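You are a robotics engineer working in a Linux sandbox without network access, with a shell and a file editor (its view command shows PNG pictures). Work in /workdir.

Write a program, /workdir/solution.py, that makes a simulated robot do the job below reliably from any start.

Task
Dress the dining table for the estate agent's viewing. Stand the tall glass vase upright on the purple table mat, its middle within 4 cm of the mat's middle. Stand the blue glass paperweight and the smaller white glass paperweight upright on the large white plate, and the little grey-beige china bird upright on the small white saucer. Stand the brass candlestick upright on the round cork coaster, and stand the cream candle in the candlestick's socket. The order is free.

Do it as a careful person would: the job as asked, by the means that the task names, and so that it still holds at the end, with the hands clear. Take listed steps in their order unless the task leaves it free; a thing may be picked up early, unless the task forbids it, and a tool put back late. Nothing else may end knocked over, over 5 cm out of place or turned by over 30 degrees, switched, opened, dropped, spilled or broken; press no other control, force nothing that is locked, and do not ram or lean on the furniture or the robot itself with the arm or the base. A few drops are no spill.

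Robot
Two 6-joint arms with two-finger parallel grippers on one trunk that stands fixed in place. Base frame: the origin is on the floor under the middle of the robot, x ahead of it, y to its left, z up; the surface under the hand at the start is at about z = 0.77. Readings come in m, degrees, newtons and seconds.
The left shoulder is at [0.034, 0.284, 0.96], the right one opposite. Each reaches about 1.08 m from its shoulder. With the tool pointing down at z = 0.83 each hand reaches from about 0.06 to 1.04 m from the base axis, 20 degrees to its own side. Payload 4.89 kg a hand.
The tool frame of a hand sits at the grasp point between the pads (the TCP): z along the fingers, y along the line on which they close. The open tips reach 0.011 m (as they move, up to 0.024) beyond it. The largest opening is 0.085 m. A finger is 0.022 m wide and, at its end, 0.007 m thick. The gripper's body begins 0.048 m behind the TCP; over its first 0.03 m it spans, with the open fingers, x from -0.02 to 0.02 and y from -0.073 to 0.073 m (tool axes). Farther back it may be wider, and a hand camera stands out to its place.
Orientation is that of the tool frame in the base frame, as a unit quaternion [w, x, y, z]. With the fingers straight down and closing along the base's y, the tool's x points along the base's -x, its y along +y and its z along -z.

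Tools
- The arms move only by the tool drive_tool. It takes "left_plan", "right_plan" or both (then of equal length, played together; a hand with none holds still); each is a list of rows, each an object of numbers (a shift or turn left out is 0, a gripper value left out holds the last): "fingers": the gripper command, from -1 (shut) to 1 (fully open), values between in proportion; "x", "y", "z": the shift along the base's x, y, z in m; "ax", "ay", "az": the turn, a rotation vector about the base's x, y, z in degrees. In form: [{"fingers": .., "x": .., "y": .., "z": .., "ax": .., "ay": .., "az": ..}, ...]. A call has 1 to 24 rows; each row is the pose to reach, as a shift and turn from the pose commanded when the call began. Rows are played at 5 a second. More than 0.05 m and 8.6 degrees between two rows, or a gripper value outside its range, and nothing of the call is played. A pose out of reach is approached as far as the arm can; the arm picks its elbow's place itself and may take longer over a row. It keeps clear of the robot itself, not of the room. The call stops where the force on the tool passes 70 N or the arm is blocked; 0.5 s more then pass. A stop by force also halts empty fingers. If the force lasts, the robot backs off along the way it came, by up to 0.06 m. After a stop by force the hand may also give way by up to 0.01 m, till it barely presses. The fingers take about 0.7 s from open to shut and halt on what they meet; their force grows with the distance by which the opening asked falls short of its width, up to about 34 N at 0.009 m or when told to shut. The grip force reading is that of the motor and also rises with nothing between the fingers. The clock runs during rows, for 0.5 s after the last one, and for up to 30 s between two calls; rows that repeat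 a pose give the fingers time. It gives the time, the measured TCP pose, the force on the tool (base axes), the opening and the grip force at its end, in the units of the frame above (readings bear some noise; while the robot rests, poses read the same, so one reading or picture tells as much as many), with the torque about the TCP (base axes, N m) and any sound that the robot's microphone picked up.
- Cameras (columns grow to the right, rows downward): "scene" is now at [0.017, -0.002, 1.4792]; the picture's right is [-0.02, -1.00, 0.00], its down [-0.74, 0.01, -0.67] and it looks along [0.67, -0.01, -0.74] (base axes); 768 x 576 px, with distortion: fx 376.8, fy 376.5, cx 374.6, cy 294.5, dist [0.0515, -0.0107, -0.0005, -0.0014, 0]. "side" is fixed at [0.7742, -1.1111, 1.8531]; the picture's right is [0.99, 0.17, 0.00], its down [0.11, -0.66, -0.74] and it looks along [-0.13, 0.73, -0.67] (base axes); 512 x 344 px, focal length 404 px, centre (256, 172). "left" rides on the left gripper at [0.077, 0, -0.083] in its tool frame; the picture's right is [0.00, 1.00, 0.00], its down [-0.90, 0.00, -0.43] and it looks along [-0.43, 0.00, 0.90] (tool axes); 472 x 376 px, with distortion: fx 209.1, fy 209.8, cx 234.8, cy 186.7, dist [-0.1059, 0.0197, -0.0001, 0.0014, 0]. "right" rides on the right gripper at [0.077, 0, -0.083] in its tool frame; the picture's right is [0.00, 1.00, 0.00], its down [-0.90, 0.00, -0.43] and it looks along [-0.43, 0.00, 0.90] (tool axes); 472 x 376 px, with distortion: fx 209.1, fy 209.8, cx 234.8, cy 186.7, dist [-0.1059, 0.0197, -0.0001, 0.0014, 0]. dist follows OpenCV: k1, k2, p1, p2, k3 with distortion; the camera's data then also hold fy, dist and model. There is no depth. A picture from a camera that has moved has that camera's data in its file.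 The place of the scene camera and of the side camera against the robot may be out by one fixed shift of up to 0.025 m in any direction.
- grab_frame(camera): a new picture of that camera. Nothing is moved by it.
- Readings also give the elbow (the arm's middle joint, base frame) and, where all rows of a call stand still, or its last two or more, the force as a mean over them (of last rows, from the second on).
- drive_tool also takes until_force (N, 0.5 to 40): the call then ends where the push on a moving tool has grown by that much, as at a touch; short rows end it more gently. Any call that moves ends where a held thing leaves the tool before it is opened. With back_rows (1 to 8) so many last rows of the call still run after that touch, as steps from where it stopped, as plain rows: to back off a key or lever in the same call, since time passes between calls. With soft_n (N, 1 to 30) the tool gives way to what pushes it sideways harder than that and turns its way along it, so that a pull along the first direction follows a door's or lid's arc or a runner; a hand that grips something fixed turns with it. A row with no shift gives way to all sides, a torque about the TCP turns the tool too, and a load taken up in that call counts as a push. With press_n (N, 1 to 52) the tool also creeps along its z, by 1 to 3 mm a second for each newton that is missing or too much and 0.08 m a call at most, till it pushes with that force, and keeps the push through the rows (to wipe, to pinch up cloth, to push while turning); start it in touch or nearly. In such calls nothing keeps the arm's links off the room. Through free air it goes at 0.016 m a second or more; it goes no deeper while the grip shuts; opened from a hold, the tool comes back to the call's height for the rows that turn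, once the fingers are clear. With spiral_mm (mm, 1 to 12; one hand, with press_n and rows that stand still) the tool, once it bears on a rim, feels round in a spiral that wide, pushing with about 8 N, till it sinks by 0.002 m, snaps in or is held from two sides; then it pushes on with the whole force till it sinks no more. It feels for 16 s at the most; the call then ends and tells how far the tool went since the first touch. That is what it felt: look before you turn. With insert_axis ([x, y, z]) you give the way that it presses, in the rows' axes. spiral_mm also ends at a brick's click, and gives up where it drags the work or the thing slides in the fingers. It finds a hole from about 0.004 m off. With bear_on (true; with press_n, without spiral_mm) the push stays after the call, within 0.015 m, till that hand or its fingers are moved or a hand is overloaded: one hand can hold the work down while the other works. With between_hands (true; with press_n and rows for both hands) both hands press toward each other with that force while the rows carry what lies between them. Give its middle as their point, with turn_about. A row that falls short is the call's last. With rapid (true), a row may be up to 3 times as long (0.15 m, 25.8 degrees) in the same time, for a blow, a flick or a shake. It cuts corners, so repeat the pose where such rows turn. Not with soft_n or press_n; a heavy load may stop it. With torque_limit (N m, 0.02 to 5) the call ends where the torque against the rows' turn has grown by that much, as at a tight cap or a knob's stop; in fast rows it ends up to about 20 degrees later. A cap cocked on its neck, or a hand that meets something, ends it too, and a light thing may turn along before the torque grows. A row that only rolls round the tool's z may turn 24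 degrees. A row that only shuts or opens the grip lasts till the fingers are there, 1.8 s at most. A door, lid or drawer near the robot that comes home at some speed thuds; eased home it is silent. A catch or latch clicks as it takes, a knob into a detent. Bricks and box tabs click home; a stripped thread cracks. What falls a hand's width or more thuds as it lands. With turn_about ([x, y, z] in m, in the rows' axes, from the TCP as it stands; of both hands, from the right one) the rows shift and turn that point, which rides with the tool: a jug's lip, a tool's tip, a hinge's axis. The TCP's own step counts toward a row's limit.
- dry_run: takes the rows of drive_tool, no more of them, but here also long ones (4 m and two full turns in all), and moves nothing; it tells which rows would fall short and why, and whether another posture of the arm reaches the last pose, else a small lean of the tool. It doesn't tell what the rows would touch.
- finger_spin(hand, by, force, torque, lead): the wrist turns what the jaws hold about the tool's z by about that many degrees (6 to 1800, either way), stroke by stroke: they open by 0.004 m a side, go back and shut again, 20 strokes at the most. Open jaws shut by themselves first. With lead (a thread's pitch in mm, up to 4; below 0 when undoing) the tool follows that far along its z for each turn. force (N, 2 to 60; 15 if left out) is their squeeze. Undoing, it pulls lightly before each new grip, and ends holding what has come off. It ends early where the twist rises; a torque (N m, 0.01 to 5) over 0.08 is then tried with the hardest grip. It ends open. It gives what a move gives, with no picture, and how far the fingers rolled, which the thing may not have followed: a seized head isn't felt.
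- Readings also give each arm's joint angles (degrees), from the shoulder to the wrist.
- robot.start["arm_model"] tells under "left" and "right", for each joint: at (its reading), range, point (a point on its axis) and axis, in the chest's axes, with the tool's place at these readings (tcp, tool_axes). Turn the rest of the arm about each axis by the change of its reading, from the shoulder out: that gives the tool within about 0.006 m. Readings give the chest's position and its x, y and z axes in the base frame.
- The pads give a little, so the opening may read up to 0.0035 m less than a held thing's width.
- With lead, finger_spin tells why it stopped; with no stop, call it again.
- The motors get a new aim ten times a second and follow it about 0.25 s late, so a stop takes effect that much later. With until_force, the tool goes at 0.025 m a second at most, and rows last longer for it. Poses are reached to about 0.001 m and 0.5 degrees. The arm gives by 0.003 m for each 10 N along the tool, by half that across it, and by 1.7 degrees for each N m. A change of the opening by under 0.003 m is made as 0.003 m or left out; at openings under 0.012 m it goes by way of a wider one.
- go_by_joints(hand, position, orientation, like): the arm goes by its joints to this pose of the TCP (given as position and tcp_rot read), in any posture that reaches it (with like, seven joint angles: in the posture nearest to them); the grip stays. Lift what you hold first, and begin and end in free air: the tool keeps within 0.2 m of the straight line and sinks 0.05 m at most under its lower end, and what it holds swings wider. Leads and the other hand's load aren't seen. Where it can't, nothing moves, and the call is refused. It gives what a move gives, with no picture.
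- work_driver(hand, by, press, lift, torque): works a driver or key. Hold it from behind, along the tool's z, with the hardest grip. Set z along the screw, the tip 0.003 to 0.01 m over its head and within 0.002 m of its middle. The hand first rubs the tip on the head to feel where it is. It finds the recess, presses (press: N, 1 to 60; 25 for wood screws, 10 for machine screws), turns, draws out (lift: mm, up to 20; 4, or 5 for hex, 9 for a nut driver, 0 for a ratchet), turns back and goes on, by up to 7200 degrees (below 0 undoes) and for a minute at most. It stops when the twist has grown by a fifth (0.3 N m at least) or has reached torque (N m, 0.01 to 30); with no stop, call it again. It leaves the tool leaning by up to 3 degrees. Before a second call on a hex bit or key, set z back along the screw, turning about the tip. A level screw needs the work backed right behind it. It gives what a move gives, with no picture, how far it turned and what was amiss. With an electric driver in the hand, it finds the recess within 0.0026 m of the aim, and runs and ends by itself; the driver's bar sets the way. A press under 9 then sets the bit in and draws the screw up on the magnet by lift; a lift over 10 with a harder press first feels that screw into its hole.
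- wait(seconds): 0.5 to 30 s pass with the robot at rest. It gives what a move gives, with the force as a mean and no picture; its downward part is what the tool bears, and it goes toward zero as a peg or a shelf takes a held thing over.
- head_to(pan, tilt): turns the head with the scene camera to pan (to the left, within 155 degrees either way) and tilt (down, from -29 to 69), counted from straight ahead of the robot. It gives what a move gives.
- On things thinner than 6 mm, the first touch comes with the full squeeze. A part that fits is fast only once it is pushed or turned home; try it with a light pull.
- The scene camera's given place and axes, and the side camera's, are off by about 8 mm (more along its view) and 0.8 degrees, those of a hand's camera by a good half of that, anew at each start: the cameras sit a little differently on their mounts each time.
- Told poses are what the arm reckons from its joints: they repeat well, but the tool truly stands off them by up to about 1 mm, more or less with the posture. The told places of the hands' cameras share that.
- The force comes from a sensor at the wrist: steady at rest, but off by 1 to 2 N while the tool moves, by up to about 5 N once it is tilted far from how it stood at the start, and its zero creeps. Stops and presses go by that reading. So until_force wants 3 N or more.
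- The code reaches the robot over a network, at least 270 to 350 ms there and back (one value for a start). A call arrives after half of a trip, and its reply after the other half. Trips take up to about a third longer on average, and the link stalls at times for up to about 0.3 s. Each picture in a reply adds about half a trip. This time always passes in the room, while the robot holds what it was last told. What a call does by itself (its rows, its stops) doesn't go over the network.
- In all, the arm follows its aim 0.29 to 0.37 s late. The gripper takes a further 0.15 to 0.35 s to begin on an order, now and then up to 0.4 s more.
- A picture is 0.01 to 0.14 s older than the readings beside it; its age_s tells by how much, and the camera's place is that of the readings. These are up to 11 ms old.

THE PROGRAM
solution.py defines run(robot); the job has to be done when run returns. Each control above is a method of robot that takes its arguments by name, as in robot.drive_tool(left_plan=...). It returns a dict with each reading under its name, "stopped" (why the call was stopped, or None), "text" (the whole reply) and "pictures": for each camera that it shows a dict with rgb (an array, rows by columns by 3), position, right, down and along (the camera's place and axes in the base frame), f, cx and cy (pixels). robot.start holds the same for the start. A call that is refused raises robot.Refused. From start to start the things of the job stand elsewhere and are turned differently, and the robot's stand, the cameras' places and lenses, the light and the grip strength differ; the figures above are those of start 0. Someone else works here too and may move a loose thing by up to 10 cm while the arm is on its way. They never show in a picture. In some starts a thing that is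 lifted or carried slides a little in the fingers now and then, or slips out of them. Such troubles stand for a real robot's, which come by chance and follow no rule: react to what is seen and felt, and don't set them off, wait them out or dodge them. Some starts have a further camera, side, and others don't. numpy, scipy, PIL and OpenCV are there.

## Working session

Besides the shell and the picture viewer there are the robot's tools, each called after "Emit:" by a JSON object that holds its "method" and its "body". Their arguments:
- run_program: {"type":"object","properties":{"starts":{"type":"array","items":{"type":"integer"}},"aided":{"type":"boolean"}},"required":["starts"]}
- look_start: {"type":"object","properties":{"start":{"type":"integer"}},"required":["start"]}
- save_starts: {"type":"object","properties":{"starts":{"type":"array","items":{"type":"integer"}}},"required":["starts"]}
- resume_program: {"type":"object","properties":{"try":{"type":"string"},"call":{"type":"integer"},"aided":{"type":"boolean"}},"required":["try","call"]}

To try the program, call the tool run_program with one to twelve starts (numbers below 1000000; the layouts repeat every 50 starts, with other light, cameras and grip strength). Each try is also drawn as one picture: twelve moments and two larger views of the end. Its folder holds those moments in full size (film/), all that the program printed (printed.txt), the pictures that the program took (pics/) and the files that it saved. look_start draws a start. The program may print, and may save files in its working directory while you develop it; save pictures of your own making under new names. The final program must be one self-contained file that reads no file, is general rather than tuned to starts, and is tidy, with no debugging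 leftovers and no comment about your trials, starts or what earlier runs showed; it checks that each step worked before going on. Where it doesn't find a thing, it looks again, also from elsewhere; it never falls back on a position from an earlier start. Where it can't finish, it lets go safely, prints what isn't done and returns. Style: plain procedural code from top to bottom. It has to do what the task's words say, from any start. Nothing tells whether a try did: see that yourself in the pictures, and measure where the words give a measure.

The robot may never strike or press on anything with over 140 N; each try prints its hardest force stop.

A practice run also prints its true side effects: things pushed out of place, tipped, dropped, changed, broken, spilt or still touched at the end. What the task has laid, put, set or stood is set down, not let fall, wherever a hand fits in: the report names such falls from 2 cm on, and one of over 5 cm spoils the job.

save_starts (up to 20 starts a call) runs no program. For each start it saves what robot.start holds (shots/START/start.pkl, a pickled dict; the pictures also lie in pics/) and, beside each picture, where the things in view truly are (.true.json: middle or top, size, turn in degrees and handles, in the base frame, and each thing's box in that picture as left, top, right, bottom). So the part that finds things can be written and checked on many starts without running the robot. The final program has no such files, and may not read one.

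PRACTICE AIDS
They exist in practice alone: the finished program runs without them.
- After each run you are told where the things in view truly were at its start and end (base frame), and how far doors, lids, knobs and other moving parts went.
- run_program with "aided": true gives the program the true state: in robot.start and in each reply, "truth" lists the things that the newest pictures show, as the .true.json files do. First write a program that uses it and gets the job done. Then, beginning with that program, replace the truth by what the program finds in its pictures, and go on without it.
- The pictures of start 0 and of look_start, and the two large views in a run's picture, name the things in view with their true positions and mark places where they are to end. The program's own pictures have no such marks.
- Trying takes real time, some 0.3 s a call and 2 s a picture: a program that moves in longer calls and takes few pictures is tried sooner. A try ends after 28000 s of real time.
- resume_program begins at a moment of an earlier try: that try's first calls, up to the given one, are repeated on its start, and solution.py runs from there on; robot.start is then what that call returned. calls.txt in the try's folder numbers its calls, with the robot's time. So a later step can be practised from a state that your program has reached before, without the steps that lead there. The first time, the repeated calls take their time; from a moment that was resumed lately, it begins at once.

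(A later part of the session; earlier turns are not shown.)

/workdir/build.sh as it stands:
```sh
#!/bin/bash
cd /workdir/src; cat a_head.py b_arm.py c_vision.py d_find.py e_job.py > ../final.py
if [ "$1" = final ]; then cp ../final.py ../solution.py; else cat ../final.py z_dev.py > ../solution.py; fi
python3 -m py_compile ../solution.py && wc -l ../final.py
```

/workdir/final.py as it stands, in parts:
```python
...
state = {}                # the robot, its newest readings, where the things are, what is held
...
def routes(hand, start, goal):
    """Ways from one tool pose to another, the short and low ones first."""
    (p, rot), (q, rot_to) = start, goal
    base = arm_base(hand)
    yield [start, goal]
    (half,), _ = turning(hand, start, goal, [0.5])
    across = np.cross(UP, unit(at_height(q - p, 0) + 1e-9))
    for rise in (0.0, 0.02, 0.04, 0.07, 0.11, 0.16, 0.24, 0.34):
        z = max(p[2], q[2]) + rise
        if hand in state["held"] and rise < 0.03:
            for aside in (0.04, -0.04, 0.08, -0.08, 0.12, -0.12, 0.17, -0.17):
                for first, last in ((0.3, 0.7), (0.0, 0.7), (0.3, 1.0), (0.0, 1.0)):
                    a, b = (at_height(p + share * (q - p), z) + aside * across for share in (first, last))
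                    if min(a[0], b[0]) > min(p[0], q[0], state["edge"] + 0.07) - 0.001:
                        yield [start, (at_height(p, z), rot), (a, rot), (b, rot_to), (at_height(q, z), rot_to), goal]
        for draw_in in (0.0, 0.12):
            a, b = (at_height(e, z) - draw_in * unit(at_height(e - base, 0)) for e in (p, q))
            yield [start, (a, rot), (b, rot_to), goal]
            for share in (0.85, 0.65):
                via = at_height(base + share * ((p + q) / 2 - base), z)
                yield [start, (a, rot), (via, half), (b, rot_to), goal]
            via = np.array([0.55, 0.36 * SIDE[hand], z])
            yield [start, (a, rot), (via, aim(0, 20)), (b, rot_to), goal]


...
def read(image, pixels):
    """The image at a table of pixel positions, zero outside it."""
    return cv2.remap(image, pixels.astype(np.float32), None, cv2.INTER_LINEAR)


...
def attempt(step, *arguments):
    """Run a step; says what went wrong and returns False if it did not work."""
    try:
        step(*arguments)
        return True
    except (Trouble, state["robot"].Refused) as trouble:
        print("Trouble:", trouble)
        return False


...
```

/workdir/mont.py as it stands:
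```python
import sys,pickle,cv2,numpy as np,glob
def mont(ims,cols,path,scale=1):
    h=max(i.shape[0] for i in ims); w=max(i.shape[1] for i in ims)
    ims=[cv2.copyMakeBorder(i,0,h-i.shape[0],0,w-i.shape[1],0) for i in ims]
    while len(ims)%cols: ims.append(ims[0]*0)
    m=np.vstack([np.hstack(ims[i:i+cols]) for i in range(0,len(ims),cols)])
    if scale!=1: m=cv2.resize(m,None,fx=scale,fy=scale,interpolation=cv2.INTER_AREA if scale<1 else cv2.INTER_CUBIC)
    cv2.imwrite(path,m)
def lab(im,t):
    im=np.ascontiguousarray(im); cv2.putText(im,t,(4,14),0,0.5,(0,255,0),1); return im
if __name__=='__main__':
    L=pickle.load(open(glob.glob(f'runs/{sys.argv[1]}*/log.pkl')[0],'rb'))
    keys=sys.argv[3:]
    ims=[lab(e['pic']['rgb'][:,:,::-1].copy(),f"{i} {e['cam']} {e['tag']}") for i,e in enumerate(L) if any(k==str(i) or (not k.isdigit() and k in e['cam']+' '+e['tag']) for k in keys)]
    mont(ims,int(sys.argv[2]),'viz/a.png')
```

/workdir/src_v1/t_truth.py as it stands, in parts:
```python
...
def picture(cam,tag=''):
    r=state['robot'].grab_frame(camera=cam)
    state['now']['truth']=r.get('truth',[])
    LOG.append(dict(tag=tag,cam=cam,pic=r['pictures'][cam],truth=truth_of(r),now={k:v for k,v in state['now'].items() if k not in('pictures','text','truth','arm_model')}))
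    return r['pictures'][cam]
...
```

View /workdir/runs/025_start146/film.png

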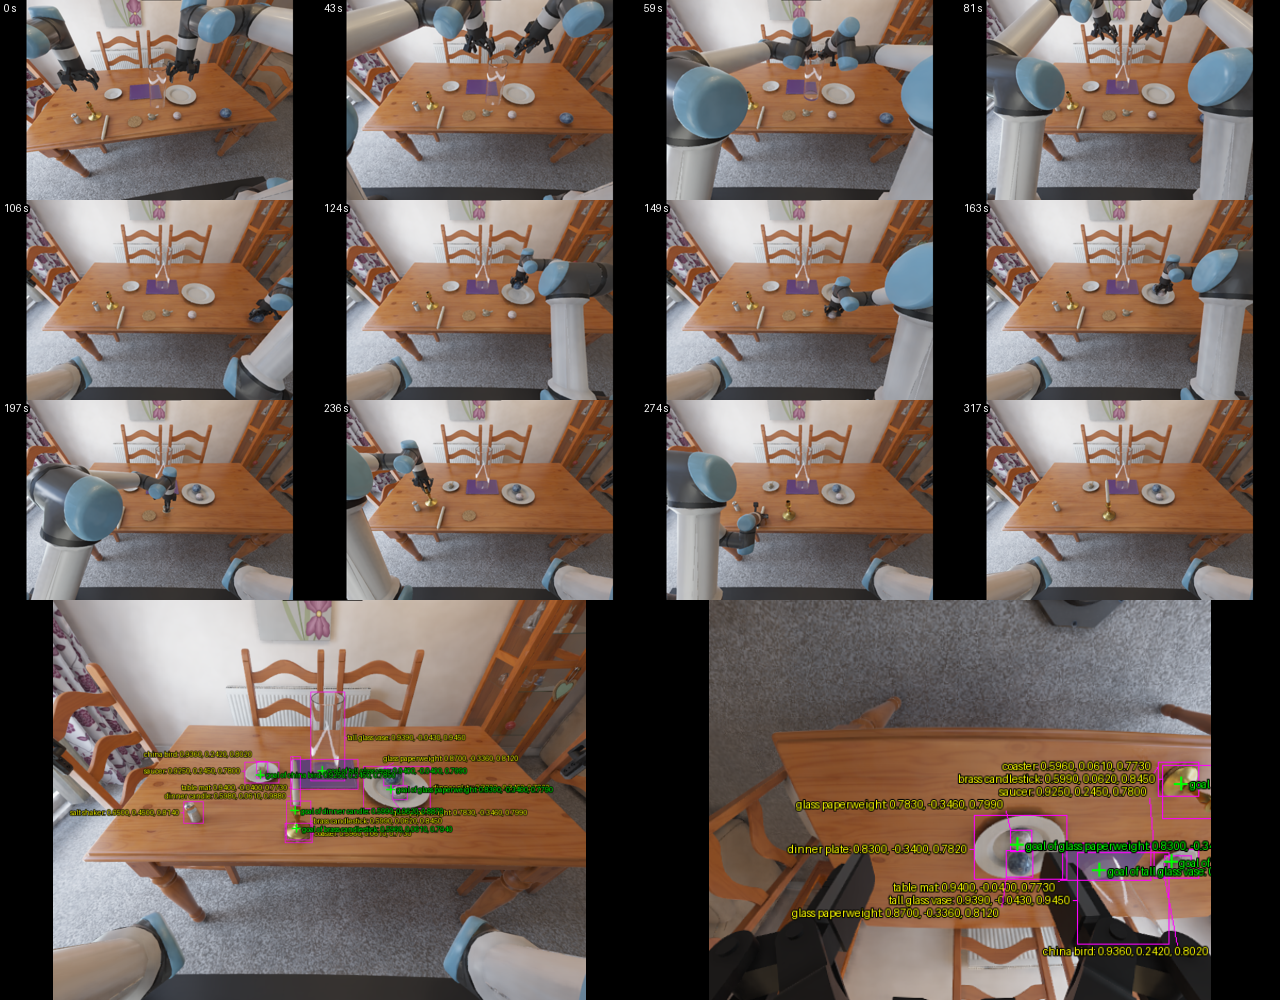

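```bash
cd /workdir && for d in runs/02[345]_*; do grep -A3 "= try_socket left 0.0[12]" $d/trace.txt | grep -E "^[0-9.]+ l12" | tail -1 | sed -E 's/.*F(\[[^]]*\]).* w[0-9.]+ *(.*)/\1 \2/' | sed "s|^|$(basename $d) |"; done; ls runs/025_start146 runs/025_start146/film; cat src/exp.py | head -60
```

```text
023_start102 [0.0, -0.2, 18.1] candle[0.675, 0.118, 0.988] y61 t1 f0.891
023_start112 [-1.0, -1.5, 18.9] candle[0.6, 0.116, 0.988] y40 t1 f0.891
023_start113 [1.9, 2.1, 23.2] candle[0.67, 0.277, 0.988] y41 t1 f0.891
023_start114 [-0.8, 2.1, 20.0] candle[0.552, 0.218, 0.988] y62 t0 f0.891
023_start115 [-0.9, -1.1, 20.7] candle[0.548, 0.042, 0.988] y41 t1 f0.891
023_start116 [-1.7, 2.5, 18.5] candle[0.771, 0.089, 0.988] y53 t1 f0.891
023_start117 [-1.4, -1.1, 24.1] candle[0.596, 0.131, 0.988] y41 t1 f0.891
023_start118 [-1.1, -2.8, 24.6] candle[0.623, 0.204, 0.988] y31 t1 f0.891
023_start119 [-1.4, -1.0, 24.0] candle[0.615, 0.113, 0.988] y41 t1 f0.891
023_start120 [-1.1, -1.3, 23.5] candle[0.594, 0.108, 0.988] y41 t2 f0.891
023_start121 [-4.4, 0.8, 23.4] candle[0.595, 0.117, 0.988] y40 t1 f0.89
023_start122 [-1.3, 1.5, 23.9] candle[0.558, 0.224, 0.988] y40 t1 f0.89
024_start123 [-1.5, -1.5, 16.2] candle[0.655, 0.149, 0.988] y40 t1 f0.891
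024_start124 [-1.6, 1.9, 22.9] candle[0.546, 0.208, 0.988] y61 t2 f0.891
024_start125 [-0.6, -0.7, 25.2] candle[0.608, 0.26, 0.987] y42 t1 f0.89
024_start126 [2.6, 0.0, 18.2] candle[0.513, 0.073, 0.988] y61 t1 f0.891
024_start127 [-0.4, -2.6, 26.2] candle[0.573, 0.23, 0.988] y46 t1 f0.891
024_start128 [-1.3, 1.2, 16.1] candle[0.623, 0.102, 0.988] y41 t0 f0.891
024_start129 [0.5, 1.6, 24.1] candle[0.591, 0.109, 0.988] y42 t1 f0.891
024_start130 [-0.9, -0.4, 19.5] candle[0.7, 0.178, 0.988] y42 t1 f0.891
024_start131 [-2.3, 0.5, 22.8] candle[0.592, 0.059, 0.988] y41 t1 f0.891
024_start132 [0.4, 0.8, 24.2] candle[0.559, 0.151, 0.988] y40 t1 f0.891
024_start133 [0.0, -1.8, 18.4] candle[0.598, 0.065, 0.988] y41 t1 f0.891
024_start134 [-4.7, -1.4, 24.8] candle[0.582, 0.085, 0.988] y44 t1 f0.891
025_start135 [-1.6, 1.5, 23.8] candle[0.618, 0.127, 0.988] y59 t1 f0.891
025_start136 [-1.2, 1.9, 20.7] candle[0.656, 0.143, 0.988] y55 t1 f0.891
025_start137 [-1.7, -1.4, 24.3] candle[0.592, 0.162, 0.988] y41 t1 f0.891
025_start138 [-0.4, -1.0, 22.4] candle[0.558, 0.25, 0.988] y40 t1 f0.89
025_start139 [0.8, -1.3, 16.6] candle[0.612, 0.113, 0.988] y46 t1 f0.891
025_start140 [-1.7, -0.8, 23.5] candle[0.5, 0.122, 0.988] y60 t1 f0.89
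025_start141 [-2.2, -2.1, 14.3] 
025_start142 [-1.4, -2.0, 25.0] candle[0.647, 0.209, 0.987] y31 t1 f0.89
025_start143 [1.8, 1.2, 24.2] candle[0.697, 0.021, 0.988] y52 t1 f0.891
025_start144 [-1.1, -1.5, 17.1] candle[0.568, 0.202, 0.988] y61 t1 f0.891
025_start145 [1.5, 0.4, 23.8] candle[0.571, 0.141, 0.988] y41 t1 f0.89
025_start146 [0.8, 0.3, 19.2] candle[0.598, 0.061, 0.988] y52 t1 f0.891
runs/025_start146:
calls.txt
film
film.png
log.pkl
pics
printed.txt
solution.py
trace.txt

runs/025_start146/film:
00_0s.png
01_43s.png
02_59s.png
03_81s.png
04_106s.png
05_124s.png
06_149s.png
07_163s.png
08_197s.png
09_236s.png
10_274s.png
11_317s.png
import time,pickle
S={}
def call(robot,name,**kw):
    r=getattr(robot,name)(**kw); S.update({k:v for k,v in r.items() if k not in('pictures','text')}); S['text']=r['text']; return r
def pose(h): return np.array(S[h+'_position']),quat(S[h+'_tcp_rot'])
def rows(h,p,R,n):
    p0,R0=pose(h); rv=np.degrees(Rot.from_matrix(R@R0.T).as_rotvec())
    return [dict(zip(('x','y','z','ax','ay','az'),map(float,np.r_[p-p0,rv]*i/n))) for i in range(1,n+1)]
def move(robot,h,p,R=None,fingers=None,step=0.04,**kw):
    p0,R0=pose(h); p=np.array(p,float); R=R0 if R is None else R
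    n=int(max(np.linalg.norm(p-p0)/step,np.degrees(Rot.from_matrix(R@R0.T).magnitude())/8))+1
    if n>24:
        move(robot,h,(p+p0)/2,Rot.from_rotvec(Rot.from_matrix(R@R0.T).as_rotvec()/2).as_matrix()@R0,fingers,step,**kw)
        return move(robot,h,p,R,fingers,step,**kw)
    rr=rows(h,p,R,n)
    if fingers is not None:
        for r in rr: r['fingers']=fingers
    r=call(robot,'drive_tool',**{h+'_plan':rr},**kw); show(h,'move',p); return r
def show(h,tag,p=None):
    print(S['time_s'],tag,h[0],'' if p is None else np.round((np.array(S[h+'_position'])-p)*1000,1),S[h+'_position'],'F',S[h+'_contact_force'],'M',S[h+'_moment'],'w',S[h+'_gripper_width'],S[h+'_gripper_force'],(S['stopped'] or '')[:70],[l[:150] for l in S['text'].split('\n') if not l.startswith(('left','right','chest','head','time','stopped'))] or '')
def tr(*names):
    T=truth(S); print('   TRUE',[(n,T[n]['p'].tolist(),T[n]['yaw'],T[n].get('tilt'),T[n].get('foot_top_z')) for n in names if n in T]); return T
def grip(robot,h,f,n=1):
    r=call(robot,'drive_tool',**{h+'_plan':[dict(fingers=f)]*n}); show(h,'grip'); return r
def opening(w): return w/0.085*2-1
def truth(r):
    T={}
    for t in r['truth']:
        n=t['name']
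        if n=='glass paperweight': n='blue' if t['size'][0]>0.07 else 'white'
        T[n.split()[-1]]=dict(t,p=np.array(t.get('centre',t.get('top'))))
    return T
def snap(robot,cam,*names):
    r=robot.grab_frame(camera=cam); T=truth(r)
    print('snap',cam,r.get('taken'),[(n,T[n]['p'],T[n]['yaw'],T[n].get('tilt'),T[n].get('foot_top_z')) for n in names if n in T]); return T
def move2(robot,G,fingers=None,step=0.04,dry=False,**kw):
    n=1
    for h,(p,R) in G.items():
        p0,R0=pose(h)
        n=max(n,int(max(np.linalg.norm(p-p0)/step,np.degrees(Rot.from_matrix(R@R0.T).magnitude())/8))+1)
    n=min(n,24)
    plans={h+'_plan':rows(h,p,R,n) for h,(p,R) in G.items()}
    if fingers is not None:
        for rr in plans.values():
            for r in rr: r['fingers']=fingers
    if dry:
        r=robot.dry_run(**plans); print('dry',r); return r
    r=call(robot,'drive_tool',**plans,**kw)
    for h in G: show(h,'move2',G[h][0])
    return r
def grip2(robot,f):
    r=call(robot,'drive_tool',left_plan=[dict(fingers=f)],right_plan=[dict(fingers=f)]); show('left','grip');show('right','grip'); return r
```

```bash
cd /workdir && tail -16 runs/025_start146/calls.txt | cut -c1-200; ls runs | head -30; grep -l "press_n" runs/00*/solution.py runs/01[0-3]*/solution.py 2>/dev/null | head
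```

```text
168 284.3 s drive_tool
169 289.8 s drive_tool
170 290.1 s grab_frame
171 292.3 s drive_tool
172 297.5 s drive_tool
173 300.9 s drive_tool
174 303.2 s drive_tool
175 305.4 s drive_tool
176 305.6 s grab_frame
177 308.4 s drive_tool
178 310.4 s drive_tool
179 310.7 s grab_frame
180 311.3 s grab_frame
181 311.8 s grab_frame
182 314.7 s drive_tool
183 316.6 s drive_tool
004_start0
005_start0
006_start1
007_start1
008_start1
009_start2
010_start2
011_start3
011_start4
011_start5
011_start6
012_start10
012_start11
012_start12
012_start13
012_start14
012_start15
012_start16
012_start17
012_start18
012_start7
012_start8
012_start9
013_start7
013_start9
014_start11
014_start12
014_start14
014_start16
014_start17
runs/008_start1/solution.py
runs/010_start2/solution.py
runs/011_start3/solution.py
runs/011_start4/solution.py
runs/011_start5/solution.py
runs/011_start6/solution.py
runs/012_start10/solution.py
runs/012_start11/solution.py
runs/012_start12/solution.py
runs/012_start13/solution.py
```

```bash
cd /workdir && cat > solution.py <<'E'
def run(robot):
    def show(tag, r):
        t = [(x['centre'], x['foot_top_z'], x['tilt']) for x in r.get('truth', []) if x['name'] in ('dinner candle', 'brass candlestick')]
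        print(tag, r['left_position'], r['left_contact_force'], r['left_gripper_force'], r['left_gripper_width'], t)
    show('start', robot.start)
    show('shut', robot.drive_tool(left_plan=[{'fingers': -1}]))
    for n in (20, 26, 32, 40):
        show(n, robot.drive_tool(left_plan=[{'z': 0.0}] * 12, press_n=n, insert_axis=[0, 0, -1]))
    show('open', robot.drive_tool(left_plan=[{'fingers': 0}]))
    show('wait', robot.drive_tool(left_plan=[{'z': 0.0}] * 5))
E
```

```text
(no output)
```

Emit:
{"method": "resume_program", "body": {"try": "025_start146", "call": 173, "aided": true}}

```text
start 146: the program ran to its end; ended at 320 s after 7 calls; force stops 0; side effects: none; picture: runs/026_start146/film.png
truly, at the start (base frame, m): tall glass vase middle [0.748, -0.125, 0.939], turned -87.0 degrees; table mat middle [0.94, -0.04, 0.773], turned -90.0 degrees; glass paperweight middle [0.559, -0.598, 0.805], turned 33.0 degrees; dinner plate middle [0.83, -0.34, 0.782], turned -90.0 degrees; glass paperweight middle [0.594, -0.249, 0.793], turned -129.0 degrees; china bird middle [0.612, -0.074, 0.796], turned 90.0 degrees; saucer middle [0.925, 0.245, 0.78], turned -178.0 degrees; brass candlestick middle [0.692, 0.352, 0.84], turned 65.0 degrees; coaster middle [0.596, 0.061, 0.773], turned -161.0 degrees; dinner candle middle [0.573, 0.26, 0.78], turned -90.0 degrees; left candlestick's socket top [0.692, 0.352, 0.882], turned 65.0 degrees; salt shaker middle [0.65, 0.45, 0.814], turned -90.0 degrees
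truly, at the end (base frame, m): tall glass vase middle [0.939, -0.043, 0.945], turned -87.0 degrees; table mat middle [0.94, -0.04, 0.773], turned -90.0 degrees; glass paperweight middle [0.87, -0.336, 0.812], turned 40.0 degrees; dinner plate middle [0.83, -0.34, 0.782], turned -90.0 degrees; glass paperweight middle [0.783, -0.346, 0.799], turned -119.0 degrees; china bird middle [0.936, 0.242, 0.802], turned 162.0 degrees; saucer middle [0.925, 0.245, 0.78], turned -178.0 degrees; brass candlestick middle [0.599, 0.061, 0.845], turned 64.0 degrees; coaster middle [0.596, 0.061, 0.773], turned -161.0 degrees; dinner candle middle [0.599, 0.06, 0.985], turned 51.0 degrees; left candlestick's socket top [0.599, 0.061, 0.887], turned 64.0 degrees; salt shaker middle [0.65, 0.45, 0.814], turned -90.0 degrees
start [0.5832, 0.0689, 0.986] [0.8, 0.3, 19.2] 26.2 0.0207 [([0.599, 0.062, 0.845], [0.776, 0.915], 0), ([0.598, 0.061, 0.988], [0.891, 1.085], 1)]
shut [0.5832, 0.0689, 0.9857] [0.7, 0.6, 19.4] 25.7 0.0207 [([0.599, 0.062, 0.845], [0.776, 0.915], 0), ([0.598, 0.061, 0.987], [0.89, 1.085], 1)]
20 [0.583, 0.0688, 0.9851] [0.9, 0.4, 19.0] 26.0 0.0207 [([0.599, 0.062, 0.845], [0.776, 0.915], 0), ([0.598, 0.061, 0.987], [0.89, 1.084], 1)]
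26 [0.5831, 0.0683, 0.984] [0.7, 0.6, 25.0] 25.1 0.0207 [([0.599, 0.062, 0.845], [0.776, 0.915], 0), ([0.598, 0.061, 0.986], [0.889, 1.083], 1)]
32 [0.5837, 0.0682, 0.9687] [1.4, 0.5, 25.1] 25.6 0.0207 [([0.599, 0.061, 0.845], [0.776, 0.915], 0), ([0.599, 0.06, 0.986], [0.888, 1.083], 1)]
40 [0.5836, 0.0681, 0.9381] [1.4, 0.2, 32.8] 25.7 0.0207 [([0.599, 0.061, 0.845], [0.775, 0.914], 0), ([0.598, 0.06, 0.985], [0.888, 1.082], 1)]
open [0.5839, 0.0684, 0.9388] [1.0, 0.1, -1.9] 0.0 0.0429 [([0.599, 0.061, 0.845], [0.776, 0.915], 0), ([0.599, 0.06, 0.985], [0.888, 1.083], 1)]
wait [0.5839, 0.0684, 0.9388] [0.8, 0.2, -1.9] 0.0 0.0429 [([0.599, 0.061, 0.845], [0.776, 0.915], 0), ([0.599, 0.06, 0.985], [0.888, 1.083], 1)]
```

```bash
cd /workdir && tail -14 runs/025_start141/calls.txt | head -6; grep -A3 "= try_socket left 0.02" runs/025_start141/trace.txt | cut -c1-200; cat > solution.py <<'E'
def run(robot):
    def show(tag, r):
        t = [(x['centre'], x['foot_top_z'], x['tilt']) for x in r.get('truth', []) if x['name'] in ('dinner candle', 'brass candlestick')]
        print(tag, r['left_position'], r['left_contact_force'], r['left_gripper_force'], t, r['stopped'])
    show('start', robot.start)
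    show('push', robot.drive_tool(left_plan=[{'z': -0.001 * k} for k in range(1, 17)], until_force=30))
    show('push', robot.drive_tool(left_plan=[{'z': -0.001 * k} for k in range(1, 9)], until_force=30))
    show('open', robot.drive_tool(left_plan=[{'fingers': 0}]))
E
```

```text
189 308.9 s grab_frame
190 311.1 s drive_tool
191 316.4 s drive_tool
192 319.7 s drive_tool
193 321.8 s drive_tool
194 324.0 s drive_tool
   = try_socket left 0.0245 
319.7 l12 [0.6864, 0.2544, 0.9877] F[-2.2, -2.1, 14.3] w0.0208 
321.8 l1 [0.6865, 0.2545, 0.9878] F[-1.8, -2.1, 2.2] w0.04 
324.0 l6 [0.6331, 0.2749, 1.0362] F[-1.4, -1.7, 1.2] w0.04 
```

Emit:
{"method": "resume_program", "body": {"try": "025_start146", "call": 172, "aided": true}}

```text
start 146: the program ran to its end; ended at 307 s after 3 calls; force stops 0; side effects: none; picture: runs/027_start146/film.png
truly, at the start (base frame, m): tall glass vase middle [0.748, -0.125, 0.939], turned -87.0 degrees; table mat middle [0.94, -0.04, 0.773], turned -90.0 degrees; glass paperweight middle [0.559, -0.598, 0.805], turned 33.0 degrees; dinner plate middle [0.83, -0.34, 0.782], turned -90.0 degrees; glass paperweight middle [0.594, -0.249, 0.793], turned -129.0 degrees; china bird middle [0.612, -0.074, 0.796], turned 90.0 degrees; saucer middle [0.925, 0.245, 0.78], turned -178.0 degrees; brass candlestick middle [0.692, 0.352, 0.84], turned 65.0 degrees; coaster middle [0.596, 0.061, 0.773], turned -161.0 degrees; dinner candle middle [0.573, 0.26, 0.78], turned -90.0 degrees; left candlestick's socket top [0.692, 0.352, 0.882], turned 65.0 degrees; salt shaker middle [0.65, 0.45, 0.814], turned -90.0 degrees
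truly, at the end (base frame, m): tall glass vase middle [0.939, -0.043, 0.945], turned -87.0 degrees; table mat middle [0.94, -0.04, 0.773], turned -90.0 degrees; glass paperweight middle [0.87, -0.336, 0.812], turned 40.0 degrees; dinner plate middle [0.83, -0.34, 0.782], turned -90.0 degrees; glass paperweight middle [0.783, -0.346, 0.799], turned -119.0 degrees; china bird middle [0.936, 0.242, 0.802], turned 162.0 degrees; saucer middle [0.925, 0.245, 0.78], turned -178.0 degrees; brass candlestick middle [0.599, 0.062, 0.845], turned 65.0 degrees; coaster middle [0.596, 0.061, 0.773], turned -161.0 degrees; dinner candle middle [0.598, 0.061, 0.987], turned 52.0 degrees; left candlestick's socket top [0.599, 0.062, 0.887], turned 65.0 degrees; salt shaker middle [0.65, 0.45, 0.814], turned -90.0 degrees
start [0.5833, 0.0689, 0.989] [0.2, 0.2, -2.1] 25.7 [([0.598, 0.062, 0.845], [0.776, 0.915], 0), ([0.598, 0.061, 0.99], [0.893, 1.087], 0)] stopped in row 22 (left hand): the force on the tool changed by as much as was asked; the commanded pose now lies on the row's line, as far along as the tool got
push [0.5829, 0.0691, 0.9863] [0.1, 0.5, 23.2] 25.9 [([0.599, 0.062, 0.845], [0.776, 0.915], 0), ([0.598, 0.062, 0.988], [0.891, 1.085], 1)] None
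push [0.5831, 0.0689, 0.9789] [0.4, 0.6, 25.6] 26.0 [([0.599, 0.061, 0.845], [0.776, 0.915], 0), ([0.598, 0.061, 0.987], [0.89, 1.084], 1)] None
open [0.5829, 0.069, 0.979] [0.2, 0.2, -1.6] 0.0 [([0.599, 0.062, 0.845], [0.776, 0.915], 0), ([0.598, 0.061, 0.987], [0.89, 1.084], 1)] None
```

```bash
cd /workdir && python3 - <<'E'
p='src/e_job.py'; s=open(p).read()
s=s.replace('''    """Run a step; says what went wrong and returns False if it did not work."""
    try:
        step(*arguments)
        return True
    except (Trouble, state["robot"].Refused) as trouble:''','''    """Run a step; says what went wrong and returns False if it failed, was refused or met an unusable picture."""
    try:
        step(*arguments)
        return True
    except (Trouble, state["robot"].Refused, cv2.error, ValueError) as trouble:''')
open(p,'w').write(s)
E
./build.sh final && python3 - <<'E'
import ast,re
src=open('/workdir/solution.py').read(); t=ast.parse(src)
top=set()
for n in t.body:
    if isinstance(n,(ast.FunctionDef,ast.ClassDef)): top.add(n.name)
    elif isinstance(n,ast.Assign):
        for x in ast.walk(n.targets[0]):
            if isinstance(x,ast.Name): top.add(x.id)
    elif isinstance(n,(ast.Import,ast.ImportFrom)): top|={a.asname or a.name for a in n.names}
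loads={x.id for x in ast.walk(t) if isinstance(x,ast.Name) and isinstance(x.ctx,ast.Load)}
print('unused top',top-loads)
for f in ast.walk(t):
    if isinstance(f,ast.FunctionDef):
        st={x.id for x in ast.walk(f) if isinstance(x,ast.Name) and isinstance(x.ctx,ast.Store)}|{a.arg for a in f.args.args}
        ld={x.id for x in ast.walk(f) if isinstance(x,ast.Name) and isinstance(x.ctx,ast.Load)}
        if st-ld-{'_'}: print(f.name,'unused',st-ld-{'_'})
        if st&top: print(f.name,'shadows',st&top)
print(re.findall(r'truth|open\(|pickle|print\(.*',src), max(map(len,src.splitlines())))
E
cmp final.py solution.py
```

```text
1486 ../final.py
unused top {'run'}
routes shadows {'rise'}
['print("Trouble:", trouble)', 'print("Not done: the robot could not get ready, and nothing has been moved.")', 'print(f"Not done: the {name} does not stand on the {JOBS[name]}.")'] 122
```

```bash
cd /workdir && python3 - <<'E'
p='src/b_arm.py'; s=open(p).read()
s=s.replace("for rise in (0.0, 0.02,","for extra in (0.0, 0.02,").replace("z = max(p[2], q[2]) + rise","z = max(p[2], q[2]) + extra").replace('state["held"] and rise < 0.03','state["held"] and extra < 0.03')
open(p,'w').write(s)
E
./build.sh final && grep -n "rise\b" solution.py | head -20 && grep -n "extra" solution.py && cmp final.py solution.py && md5sum solution.py
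```

```text
1486 ../final.py
1082:        rise(hand, grasp_point(name)[2] + 0.09)
1184:def rise(hand, z):
1383:        rise(hand, 1.18)
1439:        rise(hand, pose(hand)[0][2] + 0.09)
1441:    rise(hand, TABLE + 0.25)
299:    for extra in (0.0, 0.02, 0.04, 0.07, 0.11, 0.16, 0.24, 0.34):
300:        z = max(p[2], q[2]) + extra
301:        if hand in state["held"] and extra < 0.03:
0cc125d019e27414d18c41c87a0c4a69  solution.py
```

Emit:
{"method": "run_program", "body": {"starts": [147,148,149,250,351,452,553,654,755,856,957,1058], "aided": false}}

```text
start 147: the program ran to its end; ended at 317 s after 190 calls; force stops 0; side effects: none; picture: runs/028_start147/film.png
truly, at the start (base frame, m): tall glass vase middle [0.729, 0.014, 0.939], turned 118.0 degrees; table mat middle [0.94, 0.01, 0.773], turned -90.0 degrees; glass paperweight middle [0.573, -0.333, 0.805], turned 44.0 degrees; dinner plate middle [0.836, -0.386, 0.782], turned 94.0 degrees; glass paperweight middle [0.59, -0.163, 0.793], turned -54.0 degrees; china bird middle [0.776, -0.147, 0.796], turned -166.0 degrees; saucer middle [0.92, 0.26, 0.78], turned -90.0 degrees; brass candlestick middle [0.727, 0.3, 0.84], turned 0.0 degrees; coaster middle [0.547, 0.139, 0.773], turned -105.0 degrees; dinner candle middle [0.573, 0.31, 0.78], turned -90.0 degrees; left candlestick's socket top [0.727, 0.3, 0.882], turned 0.0 degrees
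truly, at the end (base frame, m): tall glass vase middle [0.937, 0.008, 0.945], turned 118.0 degrees; table mat middle [0.94, 0.01, 0.773], turned -90.0 degrees; glass paperweight middle [0.879, -0.384, 0.812], turned 54.0 degrees; dinner plate middle [0.836, -0.386, 0.782], turned 94.0 degrees; glass paperweight middle [0.792, -0.389, 0.799], turned -56.0 degrees; china bird middle [0.931, 0.26, 0.802], turned -177.0 degrees; saucer middle [0.92, 0.26, 0.78], turned -90.0 degrees; brass candlestick middle [0.548, 0.142, 0.845], turned 0.0 degrees; coaster middle [0.547, 0.139, 0.773], turned -105.0 degrees; dinner candle middle [0.547, 0.143, 0.988], turned 43.0 degrees; left candlestick's socket top [0.548, 0.142, 0.887], turned 0.0 degrees; salt shaker middle [0.65, 0.5, 0.814], turned -90.0 degrees

start 148: the program ran to its end; ended at 312 s after 187 calls; force stops 0; side effects: none; picture: runs/028_start148/film.png
truly, at the start (base frame, m): tall glass vase middle [0.768, -0.036, 0.939], turned -1.0 degrees; table mat middle [0.99, 0.01, 0.773], turned -90.0 degrees; glass paperweight middle [0.672, -0.371, 0.805], turned -29.0 degrees; dinner plate middle [0.88, -0.29, 0.782], turned -90.0 degrees; glass paperweight middle [0.596, -0.129, 0.793], turned -8.0 degrees; china bird middle [0.623, 0.039, 0.796], turned 178.0 degrees; saucer middle [0.97, 0.26, 0.78], turned -90.0 degrees; brass candlestick middle [0.795, 0.338, 0.84], turned -27.0 degrees; coaster middle [0.615, 0.145, 0.773], turned -70.0 degrees; dinner candle middle [0.623, 0.31, 0.78], turned -90.0 degrees; left candlestick's socket top [0.795, 0.338, 0.882], turned -27.0 degrees; salt shaker middle [0.7, 0.5, 0.814], turned -90.0 degrees
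truly, at the end (base frame, m): tall glass vase middle [0.986, 0.011, 0.945], turned 0.0 degrees; table mat middle [0.99, 0.01, 0.773], turned -90.0 degrees; glass paperweight middle [0.918, -0.284, 0.812], turned -29.0 degrees; dinner plate middle [0.88, -0.29, 0.782], turned -90.0 degrees; glass paperweight middle [0.832, -0.301, 0.799], turned -8.0 degrees; china bird middle [0.98, 0.26, 0.802], turned -178.0 degrees; saucer middle [0.97, 0.26, 0.78], turned -90.0 degrees; brass candlestick middle [0.615, 0.148, 0.845], turned -27.0 degrees; coaster middle [0.615, 0.145, 0.773], turned -70.0 degrees; dinner candle middle [0.615, 0.148, 0.988], turned 42.0 degrees; left candlestick's socket top [0.615, 0.148, 0.887], turned -27.0 degrees

start 149: the program ran to its end; ended at 320 s after 194 calls; force stops 0; side effects: none; picture: runs/028_start149/film.png
truly, at the start (base frame, m): tall glass vase middle [0.78, -0.128, 0.939], turned 135.0 degrees; table mat middle [0.99, -0.04, 0.773], turned -90.0 degrees; glass paperweight middle [0.668, -0.596, 0.805], turned -94.0 degrees; dinner plate middle [0.87, -0.372, 0.782], turned -92.0 degrees; glass paperweight middle [0.623, -0.243, 0.793], turned 63.0 degrees; china bird middle [0.613, -0.107, 0.796], turned 77.0 degrees; saucer middle [0.886, 0.309, 0.78], turned 74.0 degrees; brass candlestick middle [0.8, 0.15, 0.84], turned -90.0 degrees; coaster middle [0.681, 0.121, 0.773], turned -102.0 degrees; dinner candle middle [0.623, 0.26, 0.78], turned -90.0 degrees; left candlestick's socket top [0.8, 0.15, 0.882], turned -90.0 degrees
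truly, at the end (base frame, m): tall glass vase middle [1.006, -0.039, 0.945], turned 136.0 degrees; table mat middle [0.99, -0.04, 0.773], turned -90.0 degrees; glass paperweight middle [0.909, -0.369, 0.812], turned -96.0 degrees; dinner plate middle [0.87, -0.372, 0.782], turned -92.0 degrees; glass paperweight middle [0.822, -0.377, 0.799], turned 63.0 degrees; china bird middle [0.878, 0.305, 0.802], turned 21.0 degrees; saucer middle [0.886, 0.309, 0.78], turned 74.0 degrees; brass candlestick middle [0.682, 0.121, 0.845], turned -90.0 degrees; coaster middle [0.681, 0.121, 0.773], turned -102.0 degrees; dinner candle middle [0.681, 0.12, 0.988], turned 55.0 degrees; left candlestick's socket top [0.682, 0.121, 0.887], turned -90.0 degrees

start 250: the program ran to its end; ended at 317 s after 190 calls; force stops 0; side effects: none; picture: runs/028_start250/film.png
truly, at the start (base frame, m): tall glass vase middle [0.697, -0.06, 0.939], turned -88.0 degrees; table mat middle [0.94, 0.01, 0.773], turned -90.0 degrees; glass paperweight middle [0.6, -0.533, 0.805], turned 105.0 degrees; dinner plate middle [0.83, -0.29, 0.782], turned -90.0 degrees; glass paperweight middle [0.587, -0.238, 0.793], turned -16.0 degrees; china bird middle [0.556, -0.076, 0.796], turned 65.0 degrees; saucer middle [0.896, 0.332, 0.78], turned 0.0 degrees; brass candlestick middle [0.707, 0.404, 0.84], turned 97.0 degrees; coaster middle [0.558, 0.172, 0.773], turned 108.0 degrees; dinner candle middle [0.573, 0.31, 0.78], turned -90.0 degrees; left candlestick's socket top [0.707, 0.404, 0.882], turned 97.0 degrees; salt shaker middle [0.65, 0.5, 0.814], turned -90.0 degrees
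truly, at the end (base frame, m): tall glass vase middle [0.933, 0.007, 0.945], turned -90.0 degrees; table mat middle [0.94, 0.01, 0.773], turned -90.0 degrees; glass paperweight middle [0.864, -0.285, 0.812], turned 104.0 degrees; dinner plate middle [0.83, -0.29, 0.782], turned -90.0 degrees; glass paperweight middle [0.778, -0.301, 0.799], turned -16.0 degrees; china bird middle [0.887, 0.327, 0.802], turned 22.0 degrees; saucer middle [0.896, 0.332, 0.78], turned 0.0 degrees; brass candlestick middle [0.557, 0.174, 0.845], turned 97.0 degrees; coaster middle [0.559, 0.172, 0.773], turned 108.0 degrees; dinner candle middle [0.557, 0.175, 0.988], turned 42.0 degrees; left candlestick's socket top [0.557, 0.174, 0.887], turned 97.0 degrees; salt shaker middle [0.65, 0.5, 0.814], turned -90.0 degrees

start 351: the program ran to its end; ended at 310 s after 184 calls; force stops 0; side effects: none; picture: runs/028_start351/film.png
truly, at the start (base frame, m): tall glass vase middle [0.768, -0.009, 0.939], turned 25.0 degrees; table mat middle [0.99, -0.04, 0.773], turned -90.0 degrees; glass paperweight middle [0.724, -0.57, 0.805], turned -2.0 degrees; dinner plate middle [0.88, -0.34, 0.782], turned -90.0 degrees; glass paperweight middle [0.626, -0.414, 0.793], turned 122.0 degrees; china bird middle [0.595, -0.092, 0.796], turned 144.0 degrees; saucer middle [0.932, 0.356, 0.78], turned 171.0 degrees; brass candlestick middle [0.838, 0.184, 0.84], turned -89.0 degrees; coaster middle [0.603, 0.052, 0.773], turned 106.0 degrees; dinner candle middle [0.623, 0.26, 0.78], turned -90.0 degrees; left candlestick's socket top [0.838, 0.184, 0.882], turned -89.0 degrees
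truly, at the end (base frame, m): tall glass vase middle [1.008, -0.038, 0.945], turned 30.0 degrees; table mat middle [0.99, -0.04, 0.773], turned -90.0 degrees; glass paperweight middle [0.918, -0.336, 0.812], turned -2.0 degrees; dinner plate middle [0.88, -0.34, 0.782], turned -90.0 degrees; glass paperweight middle [0.831, -0.348, 0.799], turned 122.0 degrees; china bird middle [0.942, 0.353, 0.802], turned 161.0 degrees; saucer middle [0.932, 0.356, 0.78], turned 171.0 degrees; brass candlestick middle [0.602, 0.056, 0.845], turned -88.0 degrees; coaster middle [0.603, 0.052, 0.773], turned 106.0 degrees; dinner candle middle [0.603, 0.056, 0.988], turned 52.0 degrees; left candlestick's socket top [0.602, 0.056, 0.887], turned -88.0 degrees

start 452: the program ran to its end; ended at 407 s after 237 calls; force stops 0; side effects: none; picture: runs/028_start452/film.png
truly, at the start (base frame, m): tall glass vase middle [0.759, -0.075, 0.939], turned -97.0 degrees; table mat middle [0.99, -0.04, 0.773], turned -90.0 degrees; glass paperweight middle [0.626, -0.392, 0.805], turned -143.0 degrees; dinner plate middle [0.892, -0.414, 0.782], turned -176.0 degrees; glass paperweight middle [0.597, -0.175, 0.793], turned 2.0 degrees; china bird middle [0.757, -0.207, 0.796], turned 172.0 degrees; saucer middle [0.922, 0.272, 0.78], turned -155.0 degrees; brass candlestick middle [0.68, 0.339, 0.84], turned 1.0 degrees; coaster middle [0.674, 0.119, 0.773], turned -149.0 degrees; dinner candle middle [0.623, 0.26, 0.78], turned -90.0 degrees; left candlestick's socket top [0.68, 0.339, 0.882], turned 1.0 degrees
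truly, at the end (base frame, m): tall glass vase middle [1.007, -0.039, 0.945], turned -101.0 degrees; table mat middle [0.99, -0.04, 0.773], turned -90.0 degrees; glass paperweight middle [0.927, -0.414, 0.812], turned -141.0 degrees; dinner plate middle [0.892, -0.414, 0.782], turned -176.0 degrees; glass paperweight middle [0.839, -0.414, 0.799], turned 2.0 degrees; china bird middle [0.927, 0.272, 0.802], turned -178.0 degrees; saucer middle [0.922, 0.272, 0.78], turned -155.0 degrees; brass candlestick middle [0.675, 0.123, 0.845], turned 1.0 degrees; coaster middle [0.674, 0.119, 0.773], turned -149.0 degrees; dinner candle middle [0.677, 0.121, 0.989], turned 52.0 degrees; left candlestick's socket top [0.675, 0.123, 0.887], turned 1.0 degrees
Trouble: the blue has slipped out of the fingers
Trouble: the blue has slipped out of the fingers

start 553: the program ran to its end; ended at 299 s after 182 calls; force stops 0; side effects: none; picture: runs/028_start553/film.png
truly, at the start (base frame, m): tall glass vase middle [0.796, -0.044, 0.939], turned 0.0 degrees; table mat middle [0.99, 0.01, 0.773], turned -90.0 degrees; glass paperweight middle [0.798, -0.532, 0.805], turned 122.0 degrees; dinner plate middle [0.88, -0.29, 0.782], turned -90.0 degrees; glass paperweight middle [0.589, -0.287, 0.793], turned 114.0 degrees; china bird middle [0.635, -0.172, 0.796], turned -8.0 degrees; saucer middle [0.97, 0.26, 0.78], turned -90.0 degrees; brass candlestick middle [0.821, 0.236, 0.84], turned -15.0 degrees; coaster middle [0.643, 0.165, 0.773], turned -147.0 degrees; dinner candle middle [0.623, 0.31, 0.78], turned -90.0 degrees; left candlestick's socket top [0.821, 0.236, 0.882], turned -15.0 degrees
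truly, at the end (base frame, m): tall glass vase middle [0.979, 0.013, 0.945], turned -1.0 degrees; table mat middle [0.99, 0.01, 0.773], turned -90.0 degrees; glass paperweight middle [0.918, -0.283, 0.812], turned 122.0 degrees; dinner plate middle [0.88, -0.29, 0.782], turned -90.0 degrees; glass paperweight middle [0.832, -0.3, 0.799], turned 104.0 degrees; china bird middle [0.971, 0.26, 0.802], turned -10.0 degrees; saucer middle [0.97, 0.26, 0.78], turned -90.0 degrees; brass candlestick middle [0.641, 0.166, 0.845], turned -25.0 degrees; coaster middle [0.644, 0.165, 0.773], turned -147.0 degrees; dinner candle middle [0.639, 0.167, 0.988], turned 41.0 degrees; left candlestick's socket top [0.641, 0.166, 0.887], turned -25.0 degrees

start 654: the program ran to its end; ended at 359 s after 210 calls; force stops 0; side effects: none; picture: runs/028_start654/film.png
truly, at the start (base frame, m): tall glass vase middle [0.581, 0.023, 0.939], turned -169.0 degrees; table mat middle [0.89, 0.01, 0.773], turned -90.0 degrees; glass paperweight middle [0.627, -0.53, 0.805], turned -17.0 degrees; dinner plate middle [0.78, -0.29, 0.782], turned -90.0 degrees; glass paperweight middle [0.593, -0.382, 0.793], turned 153.0 degrees; china bird middle [0.666, -0.106, 0.796], turned -154.0 degrees; saucer middle [0.87, 0.26, 0.78], turned -90.0 degrees; brass candlestick middle [0.705, 0.382, 0.84], turned -26.0 degrees; coaster middle [0.693, 0.209, 0.773], turned -94.0 degrees; dinner candle middle [0.523, 0.31, 0.78], turned -90.0 degrees; left candlestick's socket top [0.705, 0.382, 0.882], turned -26.0 degrees
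truly, at the end (base frame, m): tall glass vase middle [0.88, 0.012, 0.945], turned -172.0 degrees; table mat middle [0.89, 0.01, 0.773], turned -90.0 degrees; glass paperweight middle [0.818, -0.283, 0.812], turned -12.0 degrees; dinner plate middle [0.78, -0.29, 0.782], turned -90.0 degrees; glass paperweight middle [0.733, -0.301, 0.799], turned 153.0 degrees; china bird middle [0.879, 0.263, 0.802], turned -160.0 degrees; saucer middle [0.87, 0.26, 0.78], turned -90.0 degrees; brass candlestick middle [0.692, 0.212, 0.845], turned -26.0 degrees; coaster middle [0.693, 0.209, 0.773], turned -94.0 degrees; dinner candle middle [0.691, 0.213, 0.988], turned 61.0 degrees; left candlestick's socket top [0.692, 0.213, 0.887], turned -26.0 degrees; salt shaker middle [0.6, 0.5, 0.814], turned -90.0 degrees
Trouble: the blue has slipped out of the fingers

start 755: the program ran to its end; ended at 316 s after 191 calls; force stops 0; side effects: none; picture: runs/028_start755/film.png
truly, at the start (base frame, m): tall glass vase middle [0.732, 0.024, 0.939], turned 166.0 degrees; table mat middle [0.94, 0.06, 0.773], turned -90.0 degrees; glass paperweight middle [0.589, -0.522, 0.805], turned 104.0 degrees; dinner plate middle [0.83, -0.24, 0.782], turned -90.0 degrees; glass paperweight middle [0.594, -0.14, 0.793], turned 177.0 degrees; china bird middle [0.557, -0.003, 0.796], turned 126.0 degrees; saucer middle [0.8, 0.372, 0.78], turned 111.0 degrees; brass candlestick middle [0.741, 0.208, 0.84], turned 82.0 degrees; coaster middle [0.577, 0.195, 0.773], turned 100.0 degrees; dinner candle middle [0.573, 0.36, 0.78], turned -90.0 degrees; left candlestick's socket top [0.741, 0.208, 0.882], turned 82.0 degrees
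truly, at the end (base frame, m): tall glass vase middle [0.931, 0.062, 0.945], turned 163.0 degrees; table mat middle [0.94, 0.06, 0.773], turned -90.0 degrees; glass paperweight middle [0.869, -0.23, 0.812], turned 104.0 degrees; dinner plate middle [0.83, -0.24, 0.782], turned -90.0 degrees; glass paperweight middle [0.786, -0.254, 0.799], turned 177.0 degrees; china bird middle [0.809, 0.368, 0.802], turned 159.0 degrees; saucer middle [0.8, 0.372, 0.78], turned 111.0 degrees; brass candlestick middle [0.579, 0.197, 0.845], turned 82.0 degrees; coaster middle [0.578, 0.195, 0.773], turned 100.0 degrees; dinner candle middle [0.577, 0.196, 0.988], turned 40.0 degrees; left candlestick's socket top [0.579, 0.197, 0.887], turned 82.0 degrees; salt shaker middle [0.65, 0.55, 0.814], turned -90.0 degrees

start 856: the program ran to its end; ended at 400 s after 240 calls; force stops 0; side effects: none; picture: runs/028_start856/film.png
truly, at the start (base frame, m): tall glass vase middle [0.75, 0.06, 0.939], turned -90.0 degrees; table mat middle [0.94, 0.06, 0.773], turned -90.0 degrees; glass paperweight middle [0.749, -0.44, 0.805], turned 96.0 degrees; dinner plate middle [0.83, -0.24, 0.782], turned -90.0 degrees; glass paperweight middle [0.56, -0.155, 0.793], turned 140.0 degrees; china bird middle [0.559, -0.001, 0.796], turned 7.0 degrees; saucer middle [0.785, 0.461, 0.78], turned -176.0 degrees; brass candlestick middle [0.755, 0.274, 0.84], turned -164.0 degrees; coaster middle [0.604, 0.149, 0.773], turned 47.0 degrees; dinner candle middle [0.573, 0.36, 0.78], turned -90.0 degrees; left candlestick's socket top [0.755, 0.274, 0.882], turned -164.0 degrees
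truly, at the end (base frame, m): tall glass vase middle [0.942, 0.059, 0.945], turned -94.0 degrees; table mat middle [0.94, 0.06, 0.773], turned -90.0 degrees; glass paperweight middle [0.87, -0.229, 0.812], turned 96.0 degrees; dinner plate middle [0.83, -0.24, 0.782], turned -90.0 degrees; glass paperweight middle [0.787, -0.251, 0.799], turned 138.0 degrees; china bird middle [0.777, 0.459, 0.802], turned 16.0 degrees; saucer middle [0.785, 0.461, 0.78], turned -176.0 degrees; brass candlestick middle [0.606, 0.151, 0.845], turned -164.0 degrees; coaster middle [0.604, 0.149, 0.773], turned 47.0 degrees; dinner candle middle [0.606, 0.151, 0.988], turned 41.0 degrees; left candlestick's socket top [0.606, 0.151, 0.887], turned -164.0 degrees; salt shaker middle [0.65, 0.55, 0.814], turned -90.0 degrees

start 957: the program ran to its end; ended at 334 s after 191 calls; force stops 0; side effects: none; picture: runs/028_start957/film.png
truly, at the start (base frame, m): tall glass vase middle [0.75, 0.01, 0.939], turned -90.0 degrees; table mat middle [0.94, 0.01, 0.773], turned -90.0 degrees; glass paperweight middle [0.555, -0.296, 0.805], turned 154.0 degrees; dinner plate middle [0.842, -0.335, 0.782], turned -5.0 degrees; glass paperweight middle [0.761, -0.102, 0.793], turned 78.0 degrees; china bird middle [0.641, -0.095, 0.796], turned -93.0 degrees; saucer middle [0.92, 0.26, 0.78], turned -90.0 degrees; brass candlestick middle [0.8, 0.4, 0.84], turned 1.0 degrees; coaster middle [0.565, 0.074, 0.773], turned -79.0 degrees; dinner candle middle [0.573, 0.31, 0.78], turned -90.0 degrees; left candlestick's socket top [0.8, 0.4, 0.882], turned 1.0 degrees
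truly, at the end (base frame, m): tall glass vase middle [0.938, 0.007, 0.945], turned -87.0 degrees; table mat middle [0.94, 0.01, 0.773], turned -90.0 degrees; glass paperweight middle [0.883, -0.334, 0.812], turned 154.0 degrees; dinner plate middle [0.842, -0.335, 0.782], turned -5.0 degrees; glass paperweight middle [0.798, -0.339, 0.799], turned 78.0 degrees; china bird middle [0.912, 0.264, 0.802], turned -20.0 degrees; saucer middle [0.92, 0.26, 0.78], turned -90.0 degrees; brass candlestick middle [0.562, 0.078, 0.845], turned -29.0 degrees; coaster middle [0.566, 0.074, 0.773], turned -79.0 degrees; dinner candle middle [0.562, 0.079, 0.988], turned 42.0 degrees; left candlestick's socket top [0.562, 0.078, 0.887], turned -29.0 degrees; salt shaker middle [0.65, 0.5, 0.814], turned -90.0 degrees

start 1058: the program ran to its end; ended at 316 s after 183 calls; force stops 0; side effects: none; picture: runs/028_start1058/film.png
truly, at the start (base frame, m): tall glass vase middle [0.651, -0.026, 0.939], turned -93.0 degrees; table mat middle [0.89, 0.01, 0.773], turned -90.0 degrees; glass paperweight middle [0.505, -0.435, 0.805], turned -98.0 degrees; dinner plate middle [0.777, -0.335, 0.782], turned -88.0 degrees; glass paperweight middle [0.736, -0.144, 0.793], turned 179.0 degrees; china bird middle [0.527, -0.061, 0.796], turned -119.0 degrees; saucer middle [0.87, 0.26, 0.78], turned -90.0 degrees; brass candlestick middle [0.716, 0.267, 0.84], turned -109.0 degrees; coaster middle [0.513, 0.174, 0.773], turned -153.0 degrees; dinner candle middle [0.523, 0.31, 0.78], turned -90.0 degrees; left candlestick's socket top [0.716, 0.267, 0.882], turned -109.0 degrees
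truly, at the end (base frame, m): tall glass vase middle [0.88, 0.012, 0.945], turned -90.0 degrees; table mat middle [0.89, 0.01, 0.773], turned -90.0 degrees; glass paperweight middle [0.819, -0.328, 0.812], turned -98.0 degrees; dinner plate middle [0.777, -0.335, 0.782], turned -87.0 degrees; glass paperweight middle [0.735, -0.341, 0.799], turned 119.0 degrees; china bird middle [0.879, 0.263, 0.802], turned -162.0 degrees; saucer middle [0.87, 0.26, 0.78], turned -90.0 degrees; brass candlestick middle [0.515, 0.177, 0.845], turned -119.0 degrees; coaster middle [0.513, 0.174, 0.773], turned -153.0 degrees; dinner candle middle [0.514, 0.178, 0.988], turned 61.0 degrees; left candlestick's socket top [0.515, 0.177, 0.887], turned -119.0 degrees; salt shaker middle [0.6, 0.5, 0.814], turned -90.0 degrees
```

```bash
cd /workdir && cat > t44.py <<'E'
import glob,cv2,sys
from mont import mont,lab
ims=[]
for d in sorted(glob.glob(f'runs/{sys.argv[1]}_*'),key=lambda s:int(s.split('start')[1])):
    f=sorted(glob.glob(d+'/film/*.png'))[-1]; im=cv2.imread(f); h,w=im.shape[:2]
    c=im[int(.2*h):int(.64*h),int(.24*w):int(.8*w)]
    ims.append(lab(cv2.resize(c,(600,354),interpolation=cv2.INTER_CUBIC),d[5:]))
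print(h,w)
mont(ims,3,'viz/a.png')
E
python3 t44.py 028
```

```text
400 640
```

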